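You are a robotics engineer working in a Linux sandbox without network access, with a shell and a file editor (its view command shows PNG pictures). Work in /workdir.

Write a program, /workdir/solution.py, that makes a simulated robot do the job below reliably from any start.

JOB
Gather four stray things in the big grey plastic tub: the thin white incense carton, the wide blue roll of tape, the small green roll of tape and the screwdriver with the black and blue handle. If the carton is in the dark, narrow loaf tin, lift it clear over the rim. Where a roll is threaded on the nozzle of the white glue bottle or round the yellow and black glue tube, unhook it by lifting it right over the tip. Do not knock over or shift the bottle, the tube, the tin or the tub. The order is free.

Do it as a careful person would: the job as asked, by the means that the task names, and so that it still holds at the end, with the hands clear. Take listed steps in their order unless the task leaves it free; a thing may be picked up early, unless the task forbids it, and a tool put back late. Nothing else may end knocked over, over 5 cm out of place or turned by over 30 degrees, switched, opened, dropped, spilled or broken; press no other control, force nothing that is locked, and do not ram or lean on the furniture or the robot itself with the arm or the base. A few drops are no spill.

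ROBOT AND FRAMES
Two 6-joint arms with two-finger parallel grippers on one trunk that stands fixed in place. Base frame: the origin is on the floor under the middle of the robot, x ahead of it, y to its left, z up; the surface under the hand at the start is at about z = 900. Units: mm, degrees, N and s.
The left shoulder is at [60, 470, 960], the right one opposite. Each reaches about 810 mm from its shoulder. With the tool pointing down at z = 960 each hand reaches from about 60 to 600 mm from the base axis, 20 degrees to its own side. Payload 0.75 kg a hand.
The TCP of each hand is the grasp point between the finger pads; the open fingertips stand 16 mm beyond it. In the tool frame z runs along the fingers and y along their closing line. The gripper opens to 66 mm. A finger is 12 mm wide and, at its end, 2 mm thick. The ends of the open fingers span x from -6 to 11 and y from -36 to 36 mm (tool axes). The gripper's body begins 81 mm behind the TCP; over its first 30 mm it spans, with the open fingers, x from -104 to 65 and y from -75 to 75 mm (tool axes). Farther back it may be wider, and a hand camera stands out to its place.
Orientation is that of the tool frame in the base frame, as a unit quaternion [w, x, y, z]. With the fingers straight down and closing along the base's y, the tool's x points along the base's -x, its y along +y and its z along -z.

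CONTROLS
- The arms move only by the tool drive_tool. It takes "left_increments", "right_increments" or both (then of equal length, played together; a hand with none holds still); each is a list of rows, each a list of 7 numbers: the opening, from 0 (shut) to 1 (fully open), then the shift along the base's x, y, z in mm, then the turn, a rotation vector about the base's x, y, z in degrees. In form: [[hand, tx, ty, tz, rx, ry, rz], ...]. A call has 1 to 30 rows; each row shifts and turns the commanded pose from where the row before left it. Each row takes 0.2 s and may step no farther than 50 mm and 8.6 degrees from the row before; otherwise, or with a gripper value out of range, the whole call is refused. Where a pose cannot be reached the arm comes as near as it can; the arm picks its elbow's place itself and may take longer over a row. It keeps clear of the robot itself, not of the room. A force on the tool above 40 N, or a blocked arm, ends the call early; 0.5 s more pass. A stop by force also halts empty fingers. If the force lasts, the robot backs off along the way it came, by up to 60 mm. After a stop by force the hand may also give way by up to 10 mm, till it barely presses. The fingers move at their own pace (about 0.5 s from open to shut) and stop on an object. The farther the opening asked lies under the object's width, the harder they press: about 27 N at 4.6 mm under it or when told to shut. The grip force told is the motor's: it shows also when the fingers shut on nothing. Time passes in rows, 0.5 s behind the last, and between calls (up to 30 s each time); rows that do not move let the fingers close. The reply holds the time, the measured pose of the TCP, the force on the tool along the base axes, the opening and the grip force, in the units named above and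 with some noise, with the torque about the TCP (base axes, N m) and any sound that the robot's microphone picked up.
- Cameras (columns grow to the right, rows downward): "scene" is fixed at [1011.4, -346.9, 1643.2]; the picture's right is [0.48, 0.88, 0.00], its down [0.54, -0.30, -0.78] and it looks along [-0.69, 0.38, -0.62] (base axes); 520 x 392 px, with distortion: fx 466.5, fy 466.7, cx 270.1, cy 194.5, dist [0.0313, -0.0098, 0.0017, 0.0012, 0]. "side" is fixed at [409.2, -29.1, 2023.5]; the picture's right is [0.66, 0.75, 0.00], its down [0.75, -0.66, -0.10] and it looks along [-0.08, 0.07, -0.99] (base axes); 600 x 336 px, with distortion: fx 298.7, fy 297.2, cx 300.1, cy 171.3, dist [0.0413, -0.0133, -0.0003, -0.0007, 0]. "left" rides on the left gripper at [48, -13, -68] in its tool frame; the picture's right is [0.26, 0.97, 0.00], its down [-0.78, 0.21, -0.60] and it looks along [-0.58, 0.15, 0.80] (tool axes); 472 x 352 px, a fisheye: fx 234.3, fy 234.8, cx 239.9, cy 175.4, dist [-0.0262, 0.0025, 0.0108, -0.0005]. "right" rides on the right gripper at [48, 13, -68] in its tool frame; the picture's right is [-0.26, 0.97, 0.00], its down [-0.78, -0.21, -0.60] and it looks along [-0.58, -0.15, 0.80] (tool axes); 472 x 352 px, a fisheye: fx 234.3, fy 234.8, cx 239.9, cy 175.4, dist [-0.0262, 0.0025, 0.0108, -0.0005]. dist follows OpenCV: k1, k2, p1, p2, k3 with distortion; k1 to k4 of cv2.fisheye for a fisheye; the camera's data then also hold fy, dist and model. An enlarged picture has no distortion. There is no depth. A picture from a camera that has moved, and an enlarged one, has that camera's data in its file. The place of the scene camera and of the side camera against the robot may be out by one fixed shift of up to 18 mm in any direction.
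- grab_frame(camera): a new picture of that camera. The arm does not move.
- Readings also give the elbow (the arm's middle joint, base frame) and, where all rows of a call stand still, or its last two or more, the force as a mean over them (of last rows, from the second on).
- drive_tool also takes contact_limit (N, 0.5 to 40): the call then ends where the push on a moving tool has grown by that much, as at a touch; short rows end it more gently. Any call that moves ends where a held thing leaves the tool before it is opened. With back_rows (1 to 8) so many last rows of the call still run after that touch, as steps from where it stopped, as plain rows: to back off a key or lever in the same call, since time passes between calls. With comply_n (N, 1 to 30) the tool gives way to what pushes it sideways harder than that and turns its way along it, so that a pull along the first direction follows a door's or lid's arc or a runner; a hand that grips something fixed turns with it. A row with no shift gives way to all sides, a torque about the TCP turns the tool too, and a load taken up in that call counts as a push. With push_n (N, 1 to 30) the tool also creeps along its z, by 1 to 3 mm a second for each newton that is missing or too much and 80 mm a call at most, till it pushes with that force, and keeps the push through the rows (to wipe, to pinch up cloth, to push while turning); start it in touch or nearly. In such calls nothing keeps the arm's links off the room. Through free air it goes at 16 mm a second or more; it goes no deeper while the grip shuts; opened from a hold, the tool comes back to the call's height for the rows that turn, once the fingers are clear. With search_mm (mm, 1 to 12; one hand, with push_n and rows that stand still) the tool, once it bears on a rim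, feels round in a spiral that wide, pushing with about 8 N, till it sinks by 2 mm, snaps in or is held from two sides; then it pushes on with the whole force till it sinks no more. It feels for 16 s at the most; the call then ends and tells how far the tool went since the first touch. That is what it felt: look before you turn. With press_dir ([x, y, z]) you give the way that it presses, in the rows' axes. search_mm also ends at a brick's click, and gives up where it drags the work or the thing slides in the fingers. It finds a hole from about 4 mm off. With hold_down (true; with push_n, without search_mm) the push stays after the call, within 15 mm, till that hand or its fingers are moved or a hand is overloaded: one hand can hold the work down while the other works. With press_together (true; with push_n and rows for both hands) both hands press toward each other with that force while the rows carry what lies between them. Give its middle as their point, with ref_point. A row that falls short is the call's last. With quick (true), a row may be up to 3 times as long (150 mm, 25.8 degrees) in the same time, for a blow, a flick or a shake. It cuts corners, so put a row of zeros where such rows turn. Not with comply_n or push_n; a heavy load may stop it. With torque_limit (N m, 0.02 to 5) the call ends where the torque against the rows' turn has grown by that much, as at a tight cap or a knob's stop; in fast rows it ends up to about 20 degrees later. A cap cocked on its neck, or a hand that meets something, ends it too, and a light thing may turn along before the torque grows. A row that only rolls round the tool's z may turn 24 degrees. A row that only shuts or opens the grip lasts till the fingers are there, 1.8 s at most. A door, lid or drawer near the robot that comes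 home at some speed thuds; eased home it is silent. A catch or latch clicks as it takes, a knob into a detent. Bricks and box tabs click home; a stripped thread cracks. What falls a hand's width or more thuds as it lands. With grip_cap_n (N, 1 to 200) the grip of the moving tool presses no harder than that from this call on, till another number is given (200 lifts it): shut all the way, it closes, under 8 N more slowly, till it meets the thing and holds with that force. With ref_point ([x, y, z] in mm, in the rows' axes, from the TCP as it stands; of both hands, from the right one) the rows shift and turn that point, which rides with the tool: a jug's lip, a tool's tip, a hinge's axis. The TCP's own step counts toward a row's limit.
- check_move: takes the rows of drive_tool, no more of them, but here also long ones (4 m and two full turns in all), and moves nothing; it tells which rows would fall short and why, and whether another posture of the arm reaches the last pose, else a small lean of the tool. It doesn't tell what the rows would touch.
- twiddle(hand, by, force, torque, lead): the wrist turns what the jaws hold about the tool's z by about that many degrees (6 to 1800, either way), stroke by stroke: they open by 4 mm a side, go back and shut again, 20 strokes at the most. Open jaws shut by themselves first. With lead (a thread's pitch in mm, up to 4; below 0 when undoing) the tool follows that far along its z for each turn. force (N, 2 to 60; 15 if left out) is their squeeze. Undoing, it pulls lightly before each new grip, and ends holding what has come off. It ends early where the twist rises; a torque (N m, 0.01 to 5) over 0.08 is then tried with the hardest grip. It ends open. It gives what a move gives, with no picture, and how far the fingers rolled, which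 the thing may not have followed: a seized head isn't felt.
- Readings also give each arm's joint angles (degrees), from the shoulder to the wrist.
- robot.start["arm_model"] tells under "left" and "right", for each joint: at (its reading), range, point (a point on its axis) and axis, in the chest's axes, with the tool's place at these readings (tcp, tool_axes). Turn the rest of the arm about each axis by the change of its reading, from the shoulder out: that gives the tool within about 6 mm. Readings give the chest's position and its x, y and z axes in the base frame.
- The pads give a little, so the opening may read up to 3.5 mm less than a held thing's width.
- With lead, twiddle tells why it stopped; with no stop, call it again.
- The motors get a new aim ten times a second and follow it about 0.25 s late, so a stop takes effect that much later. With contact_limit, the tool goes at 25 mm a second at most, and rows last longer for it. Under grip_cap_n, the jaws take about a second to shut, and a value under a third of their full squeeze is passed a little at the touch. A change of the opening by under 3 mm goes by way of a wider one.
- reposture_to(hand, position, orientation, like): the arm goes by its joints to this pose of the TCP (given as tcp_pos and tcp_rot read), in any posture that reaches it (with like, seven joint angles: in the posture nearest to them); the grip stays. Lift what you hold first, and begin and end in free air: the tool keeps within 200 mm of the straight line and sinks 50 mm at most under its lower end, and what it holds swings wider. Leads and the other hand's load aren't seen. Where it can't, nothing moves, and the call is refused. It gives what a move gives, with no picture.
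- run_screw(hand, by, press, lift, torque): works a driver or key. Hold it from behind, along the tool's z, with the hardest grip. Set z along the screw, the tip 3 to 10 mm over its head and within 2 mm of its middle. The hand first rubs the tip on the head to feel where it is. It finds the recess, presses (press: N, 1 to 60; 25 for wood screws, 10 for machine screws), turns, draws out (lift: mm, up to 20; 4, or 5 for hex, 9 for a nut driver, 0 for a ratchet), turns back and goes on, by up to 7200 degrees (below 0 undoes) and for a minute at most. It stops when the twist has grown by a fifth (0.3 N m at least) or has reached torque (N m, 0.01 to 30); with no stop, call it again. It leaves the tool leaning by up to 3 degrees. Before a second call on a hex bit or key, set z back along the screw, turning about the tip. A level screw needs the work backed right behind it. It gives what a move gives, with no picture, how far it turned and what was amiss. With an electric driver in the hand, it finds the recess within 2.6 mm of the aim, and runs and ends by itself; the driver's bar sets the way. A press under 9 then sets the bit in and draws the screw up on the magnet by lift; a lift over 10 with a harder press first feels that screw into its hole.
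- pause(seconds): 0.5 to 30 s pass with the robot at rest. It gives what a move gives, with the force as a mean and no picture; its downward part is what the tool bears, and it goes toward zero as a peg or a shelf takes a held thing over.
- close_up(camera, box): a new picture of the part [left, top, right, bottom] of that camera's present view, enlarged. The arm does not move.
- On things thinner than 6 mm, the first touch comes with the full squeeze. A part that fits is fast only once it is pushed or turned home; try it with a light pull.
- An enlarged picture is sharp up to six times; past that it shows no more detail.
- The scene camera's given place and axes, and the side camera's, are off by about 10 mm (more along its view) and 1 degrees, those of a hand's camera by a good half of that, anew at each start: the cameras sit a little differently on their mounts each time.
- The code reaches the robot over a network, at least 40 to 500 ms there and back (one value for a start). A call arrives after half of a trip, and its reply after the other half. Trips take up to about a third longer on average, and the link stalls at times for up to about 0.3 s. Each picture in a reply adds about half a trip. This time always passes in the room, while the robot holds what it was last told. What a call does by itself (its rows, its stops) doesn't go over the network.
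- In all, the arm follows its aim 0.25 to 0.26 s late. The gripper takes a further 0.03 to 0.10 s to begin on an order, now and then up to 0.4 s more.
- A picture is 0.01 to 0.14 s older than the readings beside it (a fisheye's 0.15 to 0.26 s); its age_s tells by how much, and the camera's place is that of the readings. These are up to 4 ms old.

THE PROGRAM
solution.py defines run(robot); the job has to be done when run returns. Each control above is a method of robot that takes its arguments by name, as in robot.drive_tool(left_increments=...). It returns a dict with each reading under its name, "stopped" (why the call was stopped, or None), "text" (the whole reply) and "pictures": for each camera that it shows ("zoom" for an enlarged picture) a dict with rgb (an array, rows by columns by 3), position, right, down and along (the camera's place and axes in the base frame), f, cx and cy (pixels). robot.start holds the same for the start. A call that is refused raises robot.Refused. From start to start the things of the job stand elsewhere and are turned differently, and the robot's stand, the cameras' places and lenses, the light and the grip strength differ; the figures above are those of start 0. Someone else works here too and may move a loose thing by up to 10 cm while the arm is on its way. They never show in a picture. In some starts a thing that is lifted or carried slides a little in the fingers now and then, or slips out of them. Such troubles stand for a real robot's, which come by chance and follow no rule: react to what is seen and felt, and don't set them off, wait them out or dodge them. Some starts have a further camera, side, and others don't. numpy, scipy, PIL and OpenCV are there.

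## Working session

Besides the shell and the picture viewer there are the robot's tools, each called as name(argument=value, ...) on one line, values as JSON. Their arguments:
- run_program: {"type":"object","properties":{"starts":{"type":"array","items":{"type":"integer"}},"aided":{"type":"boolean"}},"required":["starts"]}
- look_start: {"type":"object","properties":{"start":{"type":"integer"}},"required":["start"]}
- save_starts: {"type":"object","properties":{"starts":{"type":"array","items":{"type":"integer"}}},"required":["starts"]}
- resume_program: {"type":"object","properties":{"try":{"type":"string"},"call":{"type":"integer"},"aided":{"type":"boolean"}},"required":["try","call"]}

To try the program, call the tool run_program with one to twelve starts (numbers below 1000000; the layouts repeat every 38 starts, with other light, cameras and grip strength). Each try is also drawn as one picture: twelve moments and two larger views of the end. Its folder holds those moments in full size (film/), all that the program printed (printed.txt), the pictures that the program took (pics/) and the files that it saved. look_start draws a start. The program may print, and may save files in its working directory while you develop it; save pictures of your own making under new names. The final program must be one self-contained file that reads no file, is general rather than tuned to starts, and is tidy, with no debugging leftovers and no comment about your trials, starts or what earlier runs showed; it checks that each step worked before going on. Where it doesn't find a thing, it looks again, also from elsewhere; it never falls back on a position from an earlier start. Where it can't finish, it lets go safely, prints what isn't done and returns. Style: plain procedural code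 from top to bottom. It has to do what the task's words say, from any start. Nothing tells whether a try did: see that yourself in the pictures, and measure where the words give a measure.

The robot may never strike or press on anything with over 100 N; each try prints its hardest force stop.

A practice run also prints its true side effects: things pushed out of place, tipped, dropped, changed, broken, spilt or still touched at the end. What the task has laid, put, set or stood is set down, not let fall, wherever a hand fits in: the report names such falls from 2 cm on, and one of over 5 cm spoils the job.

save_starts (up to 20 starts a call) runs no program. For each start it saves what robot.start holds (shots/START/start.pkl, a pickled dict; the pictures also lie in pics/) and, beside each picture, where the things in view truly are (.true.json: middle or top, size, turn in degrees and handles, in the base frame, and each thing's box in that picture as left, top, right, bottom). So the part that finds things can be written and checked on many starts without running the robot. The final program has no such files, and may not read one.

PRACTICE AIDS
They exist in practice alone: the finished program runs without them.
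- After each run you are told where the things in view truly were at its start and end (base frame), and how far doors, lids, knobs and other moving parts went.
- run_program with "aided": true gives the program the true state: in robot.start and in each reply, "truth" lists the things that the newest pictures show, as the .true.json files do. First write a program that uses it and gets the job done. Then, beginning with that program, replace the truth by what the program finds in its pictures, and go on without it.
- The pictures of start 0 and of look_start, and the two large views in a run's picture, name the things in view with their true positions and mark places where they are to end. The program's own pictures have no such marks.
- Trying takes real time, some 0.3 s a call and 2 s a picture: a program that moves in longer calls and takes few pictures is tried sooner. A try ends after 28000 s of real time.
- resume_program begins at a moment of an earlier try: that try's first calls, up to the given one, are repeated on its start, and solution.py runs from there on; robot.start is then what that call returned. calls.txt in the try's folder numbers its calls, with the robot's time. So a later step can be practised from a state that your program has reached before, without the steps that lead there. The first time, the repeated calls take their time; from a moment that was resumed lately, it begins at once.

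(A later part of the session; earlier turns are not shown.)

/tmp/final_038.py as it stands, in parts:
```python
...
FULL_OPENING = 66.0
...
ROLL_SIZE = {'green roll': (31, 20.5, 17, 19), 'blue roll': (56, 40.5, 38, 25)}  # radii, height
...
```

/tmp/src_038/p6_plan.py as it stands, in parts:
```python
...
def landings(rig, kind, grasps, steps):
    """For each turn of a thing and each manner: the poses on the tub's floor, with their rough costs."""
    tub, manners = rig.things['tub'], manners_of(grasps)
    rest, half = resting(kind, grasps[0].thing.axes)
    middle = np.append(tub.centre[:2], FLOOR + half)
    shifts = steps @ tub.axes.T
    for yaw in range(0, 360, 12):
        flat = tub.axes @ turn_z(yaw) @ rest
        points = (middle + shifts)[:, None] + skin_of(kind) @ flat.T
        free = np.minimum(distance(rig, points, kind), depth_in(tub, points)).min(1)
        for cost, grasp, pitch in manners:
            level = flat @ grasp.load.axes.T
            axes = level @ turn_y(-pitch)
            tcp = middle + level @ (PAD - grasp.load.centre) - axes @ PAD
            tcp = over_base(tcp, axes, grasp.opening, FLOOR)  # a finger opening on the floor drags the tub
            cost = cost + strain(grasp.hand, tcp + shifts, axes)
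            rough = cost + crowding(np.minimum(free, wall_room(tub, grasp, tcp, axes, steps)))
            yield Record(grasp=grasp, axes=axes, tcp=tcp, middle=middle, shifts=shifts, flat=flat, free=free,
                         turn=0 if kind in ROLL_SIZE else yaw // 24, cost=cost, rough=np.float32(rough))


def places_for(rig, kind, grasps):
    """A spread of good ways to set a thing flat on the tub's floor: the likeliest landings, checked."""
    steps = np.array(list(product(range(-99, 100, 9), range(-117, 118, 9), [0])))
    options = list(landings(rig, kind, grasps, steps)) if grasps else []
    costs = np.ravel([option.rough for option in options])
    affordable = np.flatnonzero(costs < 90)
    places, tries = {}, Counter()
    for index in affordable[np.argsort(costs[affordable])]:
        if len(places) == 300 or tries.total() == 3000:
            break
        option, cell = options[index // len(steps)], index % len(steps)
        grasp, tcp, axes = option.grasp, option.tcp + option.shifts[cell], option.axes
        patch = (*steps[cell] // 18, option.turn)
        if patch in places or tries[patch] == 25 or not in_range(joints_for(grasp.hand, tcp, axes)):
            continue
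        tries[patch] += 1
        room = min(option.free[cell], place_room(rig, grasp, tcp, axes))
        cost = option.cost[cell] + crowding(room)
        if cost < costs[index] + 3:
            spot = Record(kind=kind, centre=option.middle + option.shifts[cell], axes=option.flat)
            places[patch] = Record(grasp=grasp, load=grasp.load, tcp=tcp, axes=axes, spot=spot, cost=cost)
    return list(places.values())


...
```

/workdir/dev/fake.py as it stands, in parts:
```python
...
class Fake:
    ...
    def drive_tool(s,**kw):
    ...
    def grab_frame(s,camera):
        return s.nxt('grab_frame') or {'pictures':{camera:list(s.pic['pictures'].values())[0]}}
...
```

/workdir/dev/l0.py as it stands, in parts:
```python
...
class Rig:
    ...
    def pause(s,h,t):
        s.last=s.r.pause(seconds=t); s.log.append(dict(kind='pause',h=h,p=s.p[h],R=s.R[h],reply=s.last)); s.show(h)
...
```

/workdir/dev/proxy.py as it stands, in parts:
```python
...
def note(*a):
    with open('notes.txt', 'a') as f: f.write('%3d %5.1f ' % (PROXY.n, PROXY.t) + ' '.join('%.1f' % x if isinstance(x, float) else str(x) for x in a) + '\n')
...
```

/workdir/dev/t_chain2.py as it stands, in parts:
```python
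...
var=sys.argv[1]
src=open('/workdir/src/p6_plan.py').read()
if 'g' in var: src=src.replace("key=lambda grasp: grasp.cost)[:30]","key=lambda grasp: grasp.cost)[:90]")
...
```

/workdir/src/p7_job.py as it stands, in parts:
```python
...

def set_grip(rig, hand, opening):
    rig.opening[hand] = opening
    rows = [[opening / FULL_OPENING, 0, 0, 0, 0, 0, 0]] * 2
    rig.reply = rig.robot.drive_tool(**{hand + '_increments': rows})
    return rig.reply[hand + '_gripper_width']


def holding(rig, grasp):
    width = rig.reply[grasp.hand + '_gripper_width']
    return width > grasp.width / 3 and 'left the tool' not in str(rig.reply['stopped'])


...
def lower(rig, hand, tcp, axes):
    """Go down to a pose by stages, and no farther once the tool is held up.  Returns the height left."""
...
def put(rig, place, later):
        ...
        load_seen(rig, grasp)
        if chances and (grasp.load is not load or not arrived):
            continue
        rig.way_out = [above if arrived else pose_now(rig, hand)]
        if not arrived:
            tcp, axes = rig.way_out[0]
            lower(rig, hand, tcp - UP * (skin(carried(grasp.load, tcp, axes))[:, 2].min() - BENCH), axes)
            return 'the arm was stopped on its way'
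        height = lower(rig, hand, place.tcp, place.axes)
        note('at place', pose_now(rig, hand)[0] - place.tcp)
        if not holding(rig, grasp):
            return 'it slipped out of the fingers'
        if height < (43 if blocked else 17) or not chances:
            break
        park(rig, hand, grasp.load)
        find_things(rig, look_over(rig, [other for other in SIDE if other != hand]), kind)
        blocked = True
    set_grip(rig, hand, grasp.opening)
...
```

View /tmp/ends.png

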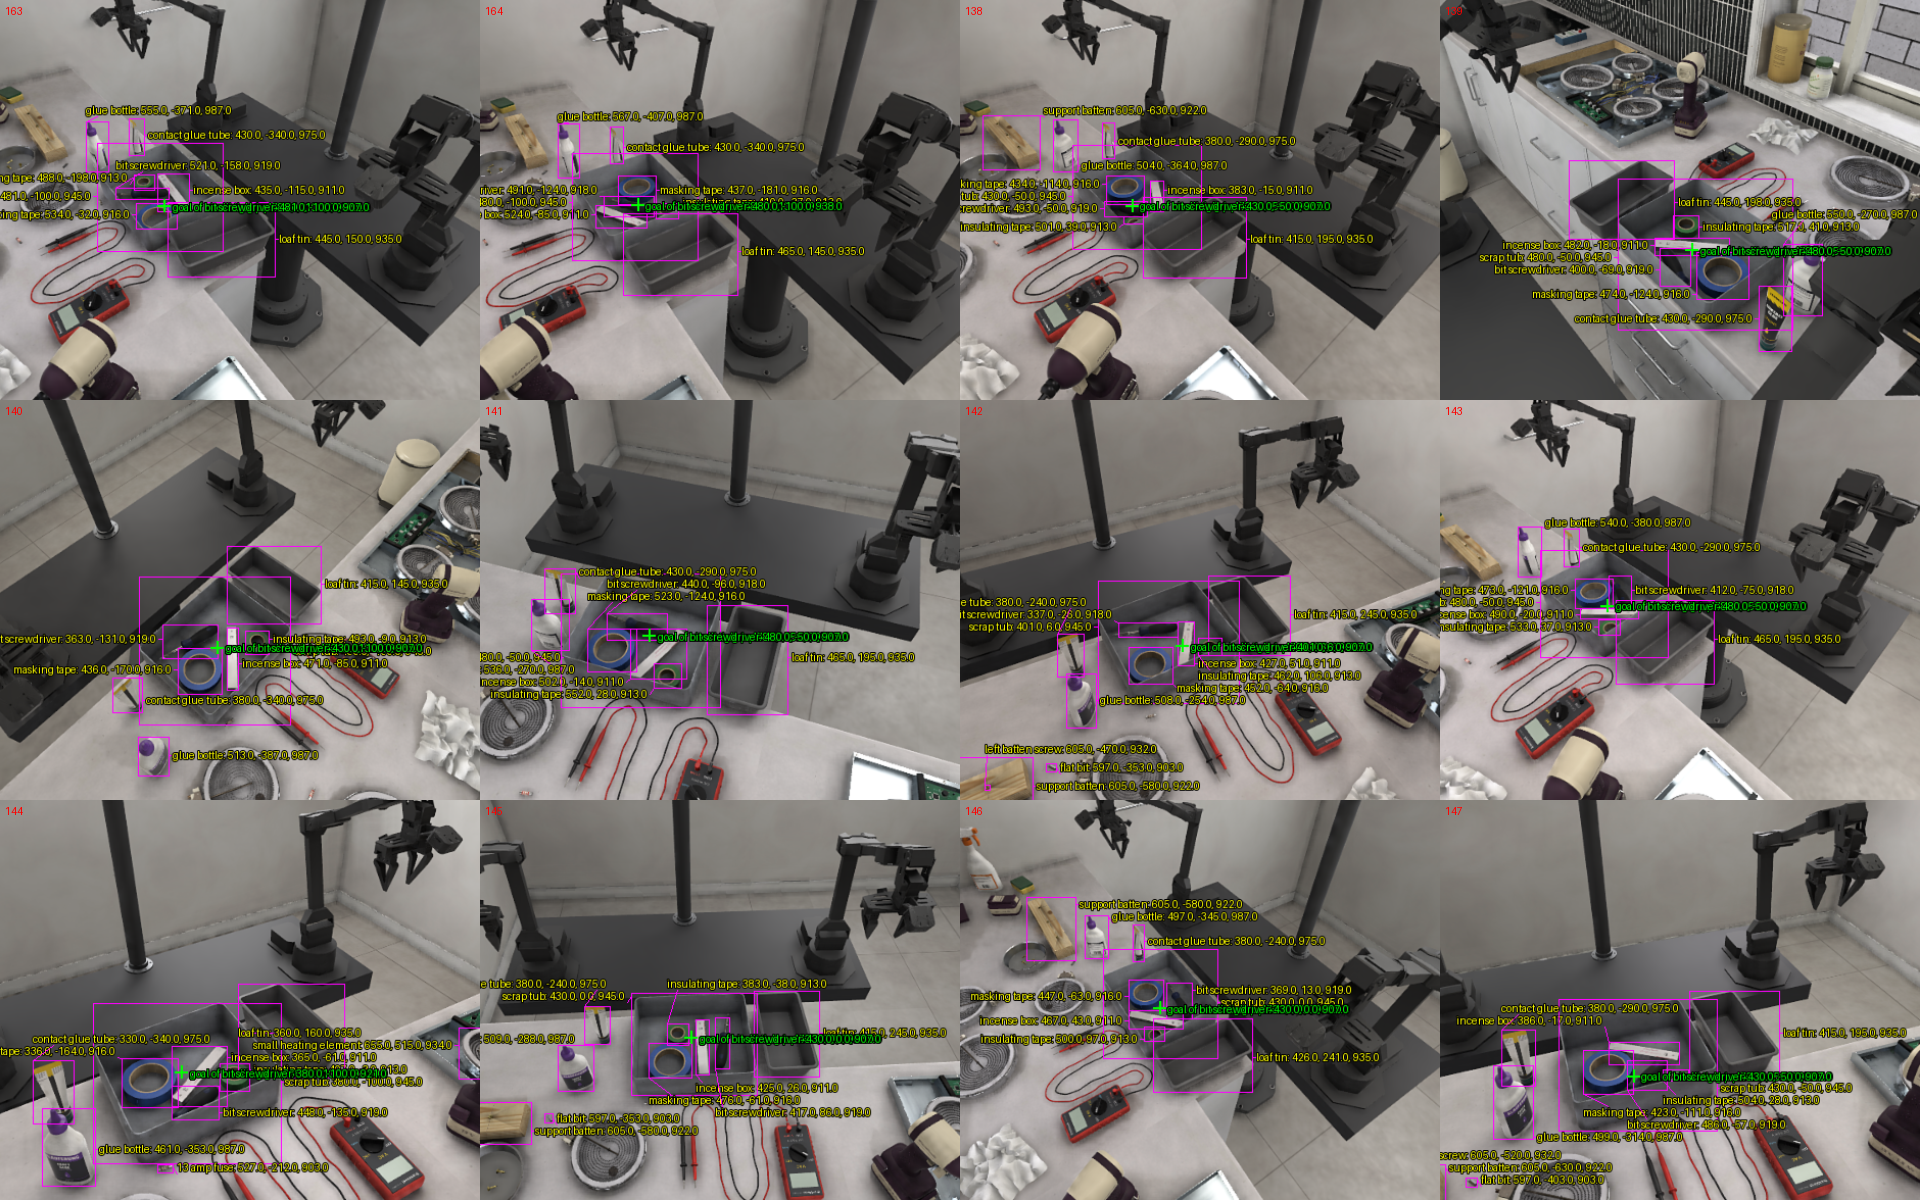

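```bash
cd /workdir; for d in runs/028_start101 runs/028_start102 runs/029_start105 runs/028_start105 runs/028_start103 runs/029_start113; do [ -f $d/notes.txt ] && { echo == $d; awk '/plan carton/{f=1} /RESULT carton None/{f=0} f' $d/notes.txt | grep -v "look\|found\|travel" | cut -c1-130; }; done | head -90
cat > solution.py <<'P'
def show(r, g):
    out=[]
    for t in g.get('truth') or []:
        if t['name'] in ('bit screwdriver','masking tape','incense box','scrap tub','insulating tape'):
            out.append('%s %s %s %s'%(t['name'][:4], t['centre'], t['yaw'], t['tilt']))
    for h in ('left','right'): print(r.get('stopped'), r.get('time'), r.get(h+'_tcp_pos'), r.get(h+'_tcp_rot'), r.get(h+'_gripper_width'), r.get(h+'_force'), r.get(h+'_joint angles'))
    print(sorted(out))
def run(robot):
    r=robot.start
    show(r, robot.grab_frame(camera='scene'))
    robot.close_up(camera='scene', box=[180,140,380,300])
P
```

```text
== runs/028_start101
172 300.4 plan carton ('left', 15, 0, 0.0, 0.0, False) [473.5 -24.5 911. ] 4.9
183 320.5 at grasp [ 0.  -0.9  0.2]
185 321.7 in hand carton [-0.1  0.3  2.2] [ 0.1 -0.7 -0. ] score 0.87 24.6
188 329.3 in hand carton [-0.1  0.7  2.1] [ 0.5 -0.3 -0.1] score 0.16 24.6
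190 333.6 in hand carton [0.6 0.5 4. ] [-0.4 -2.3 -0.3] score 0.91 24.6
191 334.8   lowered [-1.1  0.7 -0.9]
192 336.2   lowered [ 0.7  1.  -2.4]
193 337.6   lowered [-0.6  0.4 -3.4]
194 339.0   lowered [ 0.3 -0.2 -1.7]
195 340.4   lowered [ 0.4 -0.1  0.9]
196 341.8   lowered [-0.1  0.2 -0.1]
197 343.8   lowered [-0.   0.2  0.6]
198 345.8   lowered [1.  0.8 7. ]
198 345.8 at place [1.  0.8 5. ]
== runs/028_start102
112 215.8 plan carton ('left', 20, 0, 0.0, 0.0, False) [463.2 -88.  911. ] 13.0
123 237.7 at grasp [1.6 2.  0.8]
125 239.0 in hand carton [1.3 0.6 2.5] [ 0.5 -1.6  0.4] score 0.80 24.5
127 246.0 in hand carton [ 0.9 -0.   1.6] [ 0.4 -0.7  0.1] score 0.57 24.5
129 250.6 in hand carton [1.5 0.1 2.6] [ 0.4 -0.7 -0. ] score 0.47 24.5
130 252.1   lowered [ 0.1 -0.8  2.2]
131 253.6   lowered [-0.8 -0.5 -1. ]
132 255.1   lowered [-1.1 -1.1 -1.3]
133 256.6   lowered [-0.6 -1.1 -0.2]
134 258.1   lowered [-1.1  0.7 -0.4]
135 259.6   lowered [ 0.1  0.1 -1. ]
136 261.7   lowered [ 0.4 -0.8  8.8]
137 264.0   lowered [-0.8 -0.2  2.1]
137 264.0 at place [-0.8 -0.2  0.1]
== runs/028_start105
109 248.5 plan carton ('left', 20, 0, -1.0, 0.0, False) [514.  -15.5 911. ] 13.5
120 274.0 at grasp [ 1.8 -1.4  0.1]
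122 275.5 in hand carton [0.8 1.  2.2] [0.8 0.1 0.2] score 0.95 24.6
125 284.7 in hand carton [-0.1 -0.7 -0.7] [-0.2  1.4  0.1] score 0.59 24.6
127 290.0 in hand carton [ 0.5 -0.2  1.4] [0.4 0.3 0.4] score 0.12 24.6
128 292.5   lowered [-0.4 -1.7 -3.4]
129 294.2   lowered [ 0.2  0.2 -3.1]
130 296.2   lowered [-1.4 -0.3  2.3]
131 298.0   lowered [-0.1  0.5  1.6]
132 299.8   lowered [-2.3 -0.9 -3.1]
133 301.6   lowered [-2.1 -0.3 -2.9]
134 303.3   lowered [-0.2 -0.4  2.2]
135 305.7   lowered [0.4 0.2 0.6]
136 308.1   lowered [-1.6 -0.7  0.8]
136 308.1 at place [-1.6 -0.7 -1.2]
== runs/028_start103
105 201.8 plan carton ('left', 15, 0, 0.0, 0.0, False) [511. -14. 911.] 16.4
116 222.9 at grasp [ 0.2  1.2 -0.1]
118 224.2 in hand carton [0.2 0.5 0.7] [ 0.3 -0.9 -0.3] score 0.90 24.8
121 232.0 in hand carton [0.1 0.4 0.9] [ 0.8 -0.9 -0.2] score 0.56 24.6
123 236.5 in hand carton [0.2 0.2 1.5] [ 0.1 -5.4  0.1] score 0.08 24.6
124 238.2   lowered [-1.3 -0.6  0.4]
125 239.7   lowered [-0.9  0.1 -3.2]
126 241.1   lowered [-1.3 -0.5  1.9]
127 242.6   lowered [-1.6  0.1 -4.9]
128 244.0   lowered [-0.7 -0.6 -0.2]
129 245.6   lowered [-0.3 -1.3 -0.5]
130 247.8   lowered [-0.5 -1.3  5.7]
131 249.9   lowered [ 1.  -1.7  3. ]
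131 249.9 at place [ 1.  -1.7  1. ]
== runs/029_start113
108 232.4 plan carton ('left', 0, 7, -1.0, -0.0, False) [416.5  -5.  911. ] 22.8
117 254.4 at grasp [ 0.5  1.8 -0.4]
119 255.9 in hand carton [-1.3  0.5  1.3] [-0.5 -0.8  0.6] score 0.92 25.0
122 264.9 in hand carton [-0.4 -0.8 -1.3] [-1.4  0.9 -0. ] score 0.92 25.0
125 279.3 in hand carton [-1.  -0.8 -0.7] [-2.   0.3 -0.2] score 0.74 24.8
126 281.2   lowered [-0.9  0.4 -0.7]
127 283.3   lowered [0.7 0.2 1.7]
128 285.2   lowered [ 1.9 -0.6  3. ]
129 287.1   lowered [-0.3  1.4 -2.2]
130 288.8   lowered [0.4 0.2 0.1]
131 291.1   lowered [ 0.5  0.7 -0.8]
132 293.4   lowered [ 0.8 -0.5  4. ]
132 293.4 at place [ 0.8 -0.5  4. ]
```

resume_program(try="038_start139", call=133, aided=true)

```text
start 139: the program ran to its end; ended at 270 s after 2 calls; force stops 0; side effects: incense is still touched; picture: runs/039_start139/film.png
truly, at the start (base frame, mm): incense box middle [429.0, 196.0, 911.0], turned -84.0 degrees; scrap tub middle [480.0, -50.0, 945.0], turned -90.0 degrees; insulating tape middle [550.0, -270.0, 1030.0], turned 99.0 degrees; masking tape middle [440.0, -307.0, 912.0], turned -90.0 degrees; bit screwdriver middle [672.0, 403.0, 914.0], turned 108.0 degrees; contact glue tube middle [430.0, -290.0, 975.0], turned -90.0 degrees; glue bottle middle [550.0, -270.0, 987.0], turned 99.0 degrees; loaf tin middle [445.0, 198.0, 935.0], turned 6.0 degrees; flat bit middle [647.0, -403.0, 903.0], turned -50.0 degrees
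truly, at the end (base frame, mm): incense box middle [510.0, -38.0, 944.0], turned -138.0 degrees; scrap tub middle [480.0, -50.0, 945.0], turned -90.0 degrees; insulating tape middle [550.0, -270.0, 1030.0], turned 99.0 degrees; masking tape middle [474.0, -124.0, 916.0], turned 97.0 degrees; bit screwdriver middle [400.0, -69.0, 919.0], turned -17.0 degrees; contact glue tube middle [430.0, -290.0, 975.0], turned -90.0 degrees; glue bottle middle [550.0, -270.0, 987.0], turned 99.0 degrees; loaf tin middle [445.0, 198.0, 935.0], turned 6.0 degrees; 13 amp fuse middle [627.0, -162.0, 903.0], turned -10.0 degrees; top tool drawer middle [579.0, -41.0, 756.0], slid to 0.0 (shut 0.0, open 420.0); black test lead middle [707.0, 52.0, 905.0]; red test probe middle [767.0, -60.0, 907.0], turned -90.0 degrees; black test probe middle [767.0, -84.0, 907.0], turned -90.0 degrees; red test lead middle [742.0, 52.0, 905.0]; red lead plug middle [723.0, 158.0, 943.0], turned -90.0 degrees; black lead plug middle [723.0, 182.0, 943.0], turned -90.0 degrees
truly, parts that move: driver trigger slides from 0 (shut) to 8 (open) mm: -0 at the start, -0 to -0 on the way, -0 at the end; meter dial turns from 0 (shut) to 165 (open) degrees: 0 at the start, 0 to 0 on the way, 0 at the end; top tool drawer slides from 0 (shut) to 420 (open) mm: 0 at the start, 0 to 0 on the way, 0 at the end; driver chuck turns from 0 (shut) to 360 (open) degrees: -0 at the start, -0 to -0 on the way, -0 at the end; second tool drawer slides from 0 (shut) to 420 (open) mm: 0 at the start, 0 to 0 on the way, 0 at the end
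None 269.1 [510.0, -29.1, 953.1] [0.283, 0.384, 0.868, -0.136] 24.5 [-14.0, 13.5, 0.7] [47.6, 44.8, 0.0, 48.4, 1.4, 50.3, -0.7]
None 269.1 [312.6, -471.6, 1208.9] [0.016, 0.017, 1.0, -0.003] 66.0 [0.7, 0.1, 1.3] [-0.1, -14.4, 0.0, 75.9, -0.4, 116.8, 1.6]
['bit  [400.0, -69.0, 919.0] -17.0 92', 'ince [510.0, -38.0, 944.0] -138.0 113', 'insu [550.0, -270.0, 1030.0] 99.0 0', 'mask [474.0, -124.0, 916.0] 97.0 0', 'scra [480.0, -50.0, 945.0] -90.0 0']
```

```bash
cd /workdir; cp solution.py /tmp/probe.py; cp /tmp/final_038.py solution.py; ls runs/039_start139/pics | tail -3; cp $(ls runs/039_start139/pics/*zoom.png | tail -1) /tmp/z.png
```

```text
160_scene.png
161_zoom.json
161_zoom.png
```

View /tmp/z.png

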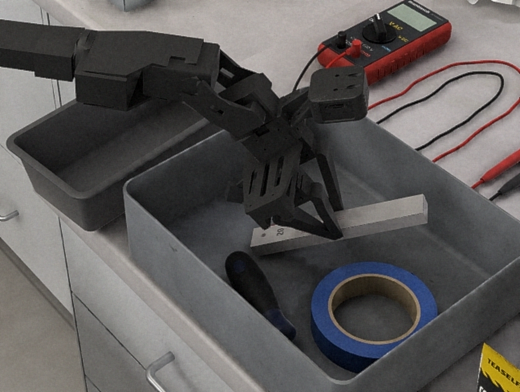

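```bash
cd /workdir; cat > solution.py <<'P'
def show(r, g):
    out=[]
    for t in g.get('truth') or []:
        if t['name'] in ('incense box','scrap tub'):
            out.append('%s %s %s %s'%(t['name'][:4], t['centre'], t['yaw'], t['tilt']))
    h='left'
    print(r.get('stopped'), r.get('time'), r.get(h+'_tcp_pos'), r.get(h+'_gripper_width'), r.get(h+'_grip_force'), r.get(h+'_force'), sorted(out))
def run(robot):
    r=robot.start
    show(r, robot.grab_frame(camera='left'))
    r=robot.drive_tool(left_increments=[[0,0,0,0,0,0,0]]*2, grip_cap_n=10); show(r, robot.grab_frame(camera='left'))
    r=robot.drive_tool(left_increments=[[0,0,0,-3.5,0,0,0]]*3); show(r, robot.grab_frame(camera='left'))
    r=robot.drive_tool(left_increments=[[0,0,0,-3.5,0,0,0]]*3); show(r, robot.grab_frame(camera='left'))
    r=robot.drive_tool(left_increments=[[0.6,0,0,0,0,0,0]]*2, grip_cap_n=200); show(r, robot.grab_frame(camera='left'))
P
```

```text
(no output)
```

resume_program(try="038_start139", call=133, aided=true)

```text
start 139: the program ran to its end; ended at 277 s after 9 calls; force stops 0; side effects: none; picture: runs/040_start139/film.png
truly, at the start (base frame, mm): incense box middle [429.0, 196.0, 911.0], turned -84.0 degrees; scrap tub middle [480.0, -50.0, 945.0], turned -90.0 degrees; insulating tape middle [550.0, -270.0, 1030.0], turned 99.0 degrees; masking tape middle [440.0, -307.0, 912.0], turned -90.0 degrees; bit screwdriver middle [672.0, 403.0, 914.0], turned 108.0 degrees; contact glue tube middle [430.0, -290.0, 975.0], turned -90.0 degrees; glue bottle middle [550.0, -270.0, 987.0], turned 99.0 degrees; loaf tin middle [445.0, 198.0, 935.0], turned 6.0 degrees; flat bit middle [647.0, -403.0, 903.0], turned -50.0 degrees
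truly, at the end (base frame, mm): incense box middle [511.0, -39.0, 911.0], turned -137.0 degrees; scrap tub middle [480.0, -50.0, 945.0], turned -90.0 degrees; insulating tape middle [550.0, -270.0, 1030.0], turned 99.0 degrees; masking tape middle [474.0, -124.0, 916.0], turned 97.0 degrees; bit screwdriver middle [400.0, -69.0, 919.0], turned -17.0 degrees; contact glue tube middle [430.0, -290.0, 975.0], turned -90.0 degrees; glue bottle middle [550.0, -270.0, 987.0], turned 99.0 degrees; loaf tin middle [445.0, 198.0, 935.0], turned 6.0 degrees; 13 amp fuse middle [627.0, -162.0, 903.0], turned -10.0 degrees; top tool drawer middle [579.0, -41.0, 756.0], slid to 0.0 (shut 0.0, open 420.0); black test lead middle [707.0, 52.0, 905.0]; red test probe middle [767.0, -60.0, 907.0], turned -90.0 degrees; black test probe middle [767.0, -84.0, 907.0], turned -90.0 degrees; red test lead middle [742.0, 52.0, 905.0]; red lead plug middle [723.0, 158.0, 943.0], turned -90.0 degrees; black lead plug middle [723.0, 182.0, 943.0], turned -90.0 degrees
truly, parts that move: top tool drawer slides from 0 (shut) to 420 (open) mm: 0 at the start, 0 to 0 on the way, 0 at the end
None 269.1 [510.0, -29.1, 953.1] 24.5 32.9 [-14.0, 13.5, 0.7] ['ince [510.0, -38.0, 944.0] -138.0 113', 'scra [480.0, -50.0, 945.0] -90.0 0']
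None 270.5 [510.3, -29.3, 950.2] 25.0 12.2 [-16.2, 16.8, -1.1] ['ince [510.0, -38.0, 940.0] -137.0 110', 'scra [480.0, -50.0, 945.0] -90.0 0']
None 272.7 [511.2, -29.7, 942.2] 25.2 9.4 [3.2, -1.7, 6.8] ['ince [511.0, -38.0, 933.0] -137.0 105', 'scra [480.0, -50.0, 945.0] -90.0 0']
None 274.4 [511.3, -29.5, 931.5] 25.2 10.1 [3.8, -3.0, 6.6] ['ince [510.0, -38.0, 922.0] -137.0 97', 'scra [480.0, -50.0, 945.0] -90.0 0']
None 276.5 [510.9, -29.9, 930.0] 39.1 0.1 [9.3, -12.3, 3.4] ['ince [511.0, -39.0, 911.0] -137.0 90', 'scra [480.0, -50.0, 945.0] -90.0 0']
```

```bash
cd /workdir; cat > solution.py <<'P'
def show(r, g):
    out=[]
    for t in g.get('truth') or []:
        if t['name'] in ('insulating tape','scrap tub','loaf tin'):
            out.append('%s %s %s %s'%(t['name'][:4], t['centre'], t['yaw'], t['tilt']))
    h='right'
    print(r.get('stopped'), r.get('time'), r.get(h+'_tcp_pos'), r.get(h+'_tcp_rot'), r.get(h+'_gripper_width'), r.get(h+'_joint angles'), r.get(h+'_force'), sorted(out))
def run(robot):
    r=robot.start
    show(r, robot.grab_frame(camera='scene'))
    robot.close_up(camera='scene', box=[180,140,380,300])
    r=robot.pause(seconds=1); show(r, robot.grab_frame(camera='right'))
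P
```

```text
(no output)
```

resume_program(try="038_start146", call=163, aided=true)

```text
start 146: the program ran to its end; ended at 300 s after 4 calls; force stops 3, the hardest at 40 N; side effects: none; picture: runs/041_start146/film.png
truly, at the start (base frame, mm): incense box middle [410.0, 242.0, 911.0], turned -94.0 degrees; scrap tub middle [430.0, 0.0, 945.0], turned -90.0 degrees; insulating tape middle [497.0, -345.0, 1030.0], turned -29.0 degrees; masking tape middle [390.0, -257.0, 912.0], turned -90.0 degrees; bit screwdriver middle [622.0, 453.0, 914.0], turned 108.0 degrees; contact glue tube middle [380.0, -240.0, 975.0], turned -90.0 degrees; glue bottle middle [497.0, -345.0, 987.0], turned -29.0 degrees; loaf tin middle [426.0, 241.0, 935.0], turned -5.0 degrees; support batten middle [605.0, -580.0, 922.0], turned -90.0 degrees
truly, at the end (base frame, mm): incense box middle [467.0, 43.0, 911.0], turned -137.0 degrees; scrap tub middle [430.0, 0.0, 945.0], turned -90.0 degrees; insulating tape middle [500.0, 97.0, 913.0], turned -7.0 degrees; masking tape middle [447.0, -63.0, 916.0], turned 137.0 degrees; bit screwdriver middle [369.0, 13.0, 919.0], turned -7.0 degrees; contact glue tube middle [380.0, -240.0, 975.0], turned -90.0 degrees; glue bottle middle [497.0, -345.0, 987.0], turned -29.0 degrees; loaf tin middle [426.0, 241.0, 935.0], turned -4.0 degrees; black test lead middle [657.0, 102.0, 905.0]; red test lead middle [692.0, 102.0, 905.0]; red lead plug middle [673.0, 208.0, 943.0], turned -90.0 degrees; black lead plug middle [673.0, 232.0, 943.0], turned -90.0 degrees; top tool drawer middle [529.0, 9.0, 756.0], slid to 0.0 (shut 0.0, open 420.0); 13 amp fuse middle [577.0, -112.0, 903.0], turned -10.0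 degrees; red test probe middle [717.0, -10.0, 907.0], turned -90.0 degrees; black test probe middle [717.0, -34.0, 907.0], turned -90.0 degrees
truly, parts that move: driver chuck turns from 0 (shut) to 360 (open) degrees: -0 at the start, -0 to -0 on the way, -0 at the end; meter dial turns from 0 (shut) to 165 (open) degrees: 0 at the start, 0 to 0 on the way, 0 at the end; top tool drawer slides from 0 (shut) to 420 (open) mm: 0 at the start, 0 to 0 on the way, 0 at the end; second tool drawer slides from 0 (shut) to 420 (open) mm: 0 at the start, 0 to 0 on the way, 0 at the end
stopped in row 5 (right hand): the force on the tool passed its limit at 40 N (the readings are from after the stop); the commanded pose is now the measured one 297.7 [506.0, 97.9, 968.6] [0.381, -0.306, 0.856, 0.17] 66.0 [54.0, 51.8, 0.0, 38.3, -11.6, 41.7, 19.9] [-20.4, -28.7, -5.2] ['insu [500.0, 97.0, 913.0] -7.0 0', 'loaf [426.0, 241.0, 935.0] -4.0 0', 'scra [430.0, 0.0, 945.0] -90.0 0']
None 299.5 [506.1, 98.0, 969.0] [0.381, -0.305, 0.856, 0.171] 66.0 [54.0, 51.8, 0.0, 38.2, -11.6, 41.8, 19.9] [-18.2, -25.4, -4.6] ['insu [500.0, 97.0, 913.0] -7.0 0', 'loaf [426.0, 241.0, 935.0] -4.0 0', 'scra [430.0, 0.0, 945.0] -90.0 0']
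```

```bash
cd /workdir; cp /tmp/final_038.py solution.py; cp $(ls runs/041_start146/pics/*zoom.png | tail -1) /tmp/z.png
```

```text
(no output)
```

View /tmp/z.png

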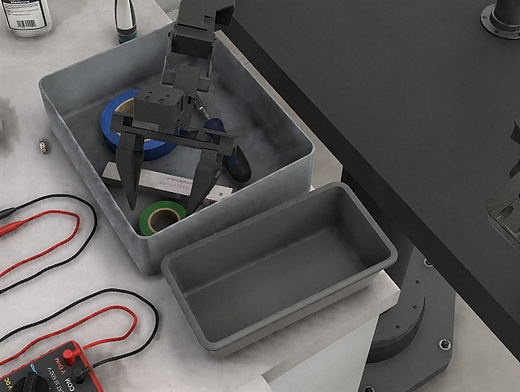

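```bash
cd /workdir; cat > solution.py <<'P'
def show(r, g):
    out=[]
    for t in g.get('truth') or []:
        if t['name'] in ('incense box','scrap tub'):
            out.append('%s %s %s %s'%(t['name'][:4], t['centre'], t['yaw'], t['tilt']))
    h='left'
    print(r.get('stopped'), r.get('time'), r.get(h+'_tcp_pos'), r.get(h+'_gripper_width'), r.get(h+'_grip_force'), r.get(h+'_force'), sorted(out))
def run(robot):
    r=robot.start
    r=robot.drive_tool(left_increments=[[0,0,0,0,0,0,0]]*2); show(r, robot.grab_frame(camera='left'))
    r=robot.drive_tool(left_increments=[[0,0,0,-3.5,0,0,0]]*3); show(r, robot.grab_frame(camera='left'))
    r=robot.drive_tool(left_increments=[[0,0,0,-3.5,0,0,0]]*3); show(r, robot.grab_frame(camera='left'))
    r=robot.drive_tool(left_increments=[[0.6,0,0,0,0,0,0]]*2); show(r, robot.grab_frame(camera='left'))
P
```

```text
(no output)
```

resume_program(try="038_start139", call=133, aided=true)

```text
start 139: the program ran to its end; ended at 276 s after 8 calls; force stops 0; side effects: none; picture: runs/042_start139/film.png
truly, at the start (base frame, mm): incense box middle [429.0, 196.0, 911.0], turned -84.0 degrees; scrap tub middle [480.0, -50.0, 945.0], turned -90.0 degrees; insulating tape middle [550.0, -270.0, 1030.0], turned 99.0 degrees; masking tape middle [440.0, -307.0, 912.0], turned -90.0 degrees; bit screwdriver middle [672.0, 403.0, 914.0], turned 108.0 degrees; contact glue tube middle [430.0, -290.0, 975.0], turned -90.0 degrees; glue bottle middle [550.0, -270.0, 987.0], turned 99.0 degrees; loaf tin middle [445.0, 198.0, 935.0], turned 6.0 degrees; flat bit middle [647.0, -403.0, 903.0], turned -50.0 degrees
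truly, at the end (base frame, mm): incense box middle [513.0, -40.0, 911.0], turned -137.0 degrees; scrap tub middle [480.0, -50.0, 945.0], turned -90.0 degrees; insulating tape middle [550.0, -270.0, 1030.0], turned 99.0 degrees; masking tape middle [474.0, -124.0, 916.0], turned 97.0 degrees; bit screwdriver middle [400.0, -69.0, 919.0], turned -17.0 degrees; contact glue tube middle [430.0, -290.0, 975.0], turned -90.0 degrees; glue bottle middle [550.0, -270.0, 987.0], turned 99.0 degrees; loaf tin middle [445.0, 198.0, 935.0], turned 6.0 degrees; 13 amp fuse middle [627.0, -162.0, 903.0], turned -10.0 degrees; top tool drawer middle [579.0, -41.0, 756.0], slid to 0.0 (shut 0.0, open 420.0); black test lead middle [707.0, 52.0, 905.0]; red test probe middle [767.0, -60.0, 907.0], turned -90.0 degrees; black test probe middle [767.0, -84.0, 907.0], turned -90.0 degrees; red test lead middle [742.0, 52.0, 905.0]; red lead plug middle [723.0, 158.0, 943.0], turned -90.0 degrees; black lead plug middle [723.0, 182.0, 943.0], turned -90.0 degrees
truly, parts that move: top tool drawer slides from 0 (shut) to 420 (open) mm: 0 at the start, 0 to 0 on the way, 0 at the end
None 270.2 [510.1, -29.1, 953.1] 24.5 33.0 [-12.1, 13.0, 1.5] ['ince [510.0, -38.0, 944.0] -138.0 113', 'scra [480.0, -50.0, 945.0] -90.0 0']
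None 271.9 [511.6, -30.1, 948.9] 24.5 33.3 [3.8, -4.6, 9.2] ['ince [511.0, -39.0, 939.0] -137.0 109', 'scra [480.0, -50.0, 945.0] -90.0 0']
None 273.6 [511.6, -29.7, 936.8] 24.5 33.2 [3.9, -5.3, 8.3] ['ince [511.0, -38.0, 927.0] -137.0 101', 'scra [480.0, -50.0, 945.0] -90.0 0']
None 275.7 [511.5, -30.1, 935.1] 39.4 0.2 [9.3, -10.6, 3.0] ['ince [513.0, -40.0, 911.0] -137.0 90', 'scra [480.0, -50.0, 945.0] -90.0 0']
```

```bash
cd /workdir; cp /tmp/final_038.py solution.py; grep -n "def lower" -A12 src/p7_job.py
```

```text
156:def lower(rig, hand, tcp, axes):
157-    """Go down to a pose by stages, and no farther once the tool is held up.  Returns the height left."""
158-    way = straight(hand, pose_now(rig, hand), (tcp, axes), 7)
159-    for end in range(len(way) % 3 or 3, len(way) + 1, 3):
160-        if not follow(rig, hand, way[max(end - 3, 0):end], STEADY if end < len(way) - 3 else SLOW):
161-            break
162-        note('  lowered', pose_now(rig, hand)[0] - tool_pose(hand, way[end - 1])[0])
163-        if pose_now(rig, hand)[0][2] > tool_pose(hand, way[end - 1])[0][2] + 9:
164-            break
165-    return pose_now(rig, hand)[0][2] - tcp[2]
166-
167-
168-def back_out(rig, hand):
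```

```bash
cd /workdir; python - <<'P'
p='src/p6_plan.py'; s=open(p).read()
old='''            yield Record(grasp=grasp, axes=axes, tcp=tcp, middle=middle, shifts=shifts, flat=flat, free=free,
                         turn=0 if kind in ROLL_SIZE else yaw // 24, cost=cost, rough=np.float32(rough))
'''
new='''            yield Record(grasp=grasp, pitch=pitch, axes=axes, tcp=tcp, middle=middle, shifts=shifts,
                         flat=flat, free=free, turn=0 if kind in ROLL_SIZE else yaw // 24,
                         cost=cost, rough=np.float32(rough))
'''
assert old in s; s=s.replace(old,new)
old='''            places[patch] = Record(grasp=grasp, load=grasp.load, tcp=tcp, axes=axes, spot=spot, cost=cost)
'''
new='''            places[patch] = Record(grasp=grasp, load=grasp.load, pitch=option.pitch,
                                   tcp=tcp, axes=axes, spot=spot, cost=cost)
'''
assert old in s; s=s.replace(old,new); open(p,'w').write(s)
p='src/p7_job.py'; s=open(p).read()
old='''def set_grip(rig, hand, opening):
    rig.opening[hand] = opening
    rows = [[opening / FULL_OPENING, 0, 0, 0, 0, 0, 0]] * 2
    rig.reply = rig.robot.drive_tool(**{hand + '_increments': rows})
'''
new='''EASED_GRIP, FULL_GRIP = 10, 200


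def set_grip(rig, hand, opening, **options):
    rig.opening[hand] = opening
    rows = [[opening / FULL_OPENING, 0, 0, 0, 0, 0, 0]] * 2
    rig.reply = rig.robot.drive_tool(**{hand + '_increments': rows}, **options)
'''
assert old in s; s=s.replace(old,new)
old='''def back_out(rig, hand):
'''
new='''def lower_load(rig, place):
    """Lower the held thing to its place.  If it lands on one end, an eased grip lets it pivot level."""
    hand = place.grasp.hand
    height = lower(rig, hand, place.tcp, place.axes)
    if place.pitch and 9 < height < 43 and holding(rig, place.grasp):
        set_grip(rig, hand, 0, grip_cap_n=EASED_GRIP)
        height = lower(rig, hand, place.tcp, place.axes)
        set_grip(rig, hand, 0, grip_cap_n=FULL_GRIP)
    return height


def back_out(rig, hand):
'''
assert old in s; s=s.replace(old,new)
old='''        height = lower(rig, hand, place.tcp, place.axes)
        note('at place\''''
new='''        height = lower_load(rig, place)
        note('at place\''''
assert old in s; s=s.replace(old,new); open(p,'w').write(s)
P
dev/build.sh clean; diff /tmp/final_038.py solution.py; cp solution.py dev/sol_043.py; cp solution.py /tmp/final_043.py; cp -r src /tmp/src_043; md5sum solution.py
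```

```text
1455 solution.py
1091,1092c1091,1093
<             yield Record(grasp=grasp, axes=axes, tcp=tcp, middle=middle, shifts=shifts, flat=flat, free=free,
<                          turn=0 if kind in ROLL_SIZE else yaw // 24, cost=cost, rough=np.float32(rough))
---
>             yield Record(grasp=grasp, pitch=pitch, axes=axes, tcp=tcp, middle=middle, shifts=shifts,
>                          flat=flat, free=free, turn=0 if kind in ROLL_SIZE else yaw // 24,
>                          cost=cost, rough=np.float32(rough))
1115c1116,1117
<             places[patch] = Record(grasp=grasp, load=grasp.load, tcp=tcp, axes=axes, spot=spot, cost=cost)
---
>             places[patch] = Record(grasp=grasp, load=grasp.load, pitch=option.pitch,
>                                    tcp=tcp, axes=axes, spot=spot, cost=cost)
1231c1233,1236
< def set_grip(rig, hand, opening):
---
> EASED_GRIP, FULL_GRIP = 10, 200
> 
> 
> def set_grip(rig, hand, opening, **options):
1234c1239
<     rig.reply = rig.robot.drive_tool(**{hand + '_increments': rows})
---
>     rig.reply = rig.robot.drive_tool(**{hand + '_increments': rows}, **options)
1301a1307,1317
> def lower_load(rig, place):
>     """Lower the held thing to its place.  If it lands on one end, an eased grip lets it pivot level."""
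>     hand = place.grasp.hand
>     height = lower(rig, hand, place.tcp, place.axes)
>     if place.pitch and 9 < height < 43 and holding(rig, place.grasp):
>         set_grip(rig, hand, 0, grip_cap_n=EASED_GRIP)
>         height = lower(rig, hand, place.tcp, place.axes)
>         set_grip(rig, hand, 0, grip_cap_n=FULL_GRIP)
>     return height
> 
> 
1387c1403
<         height = lower(rig, hand, place.tcp, place.axes)
---
>         height = lower_load(rig, place)
c1b74e34d9c371d2131f8e607621d38d  solution.py
```

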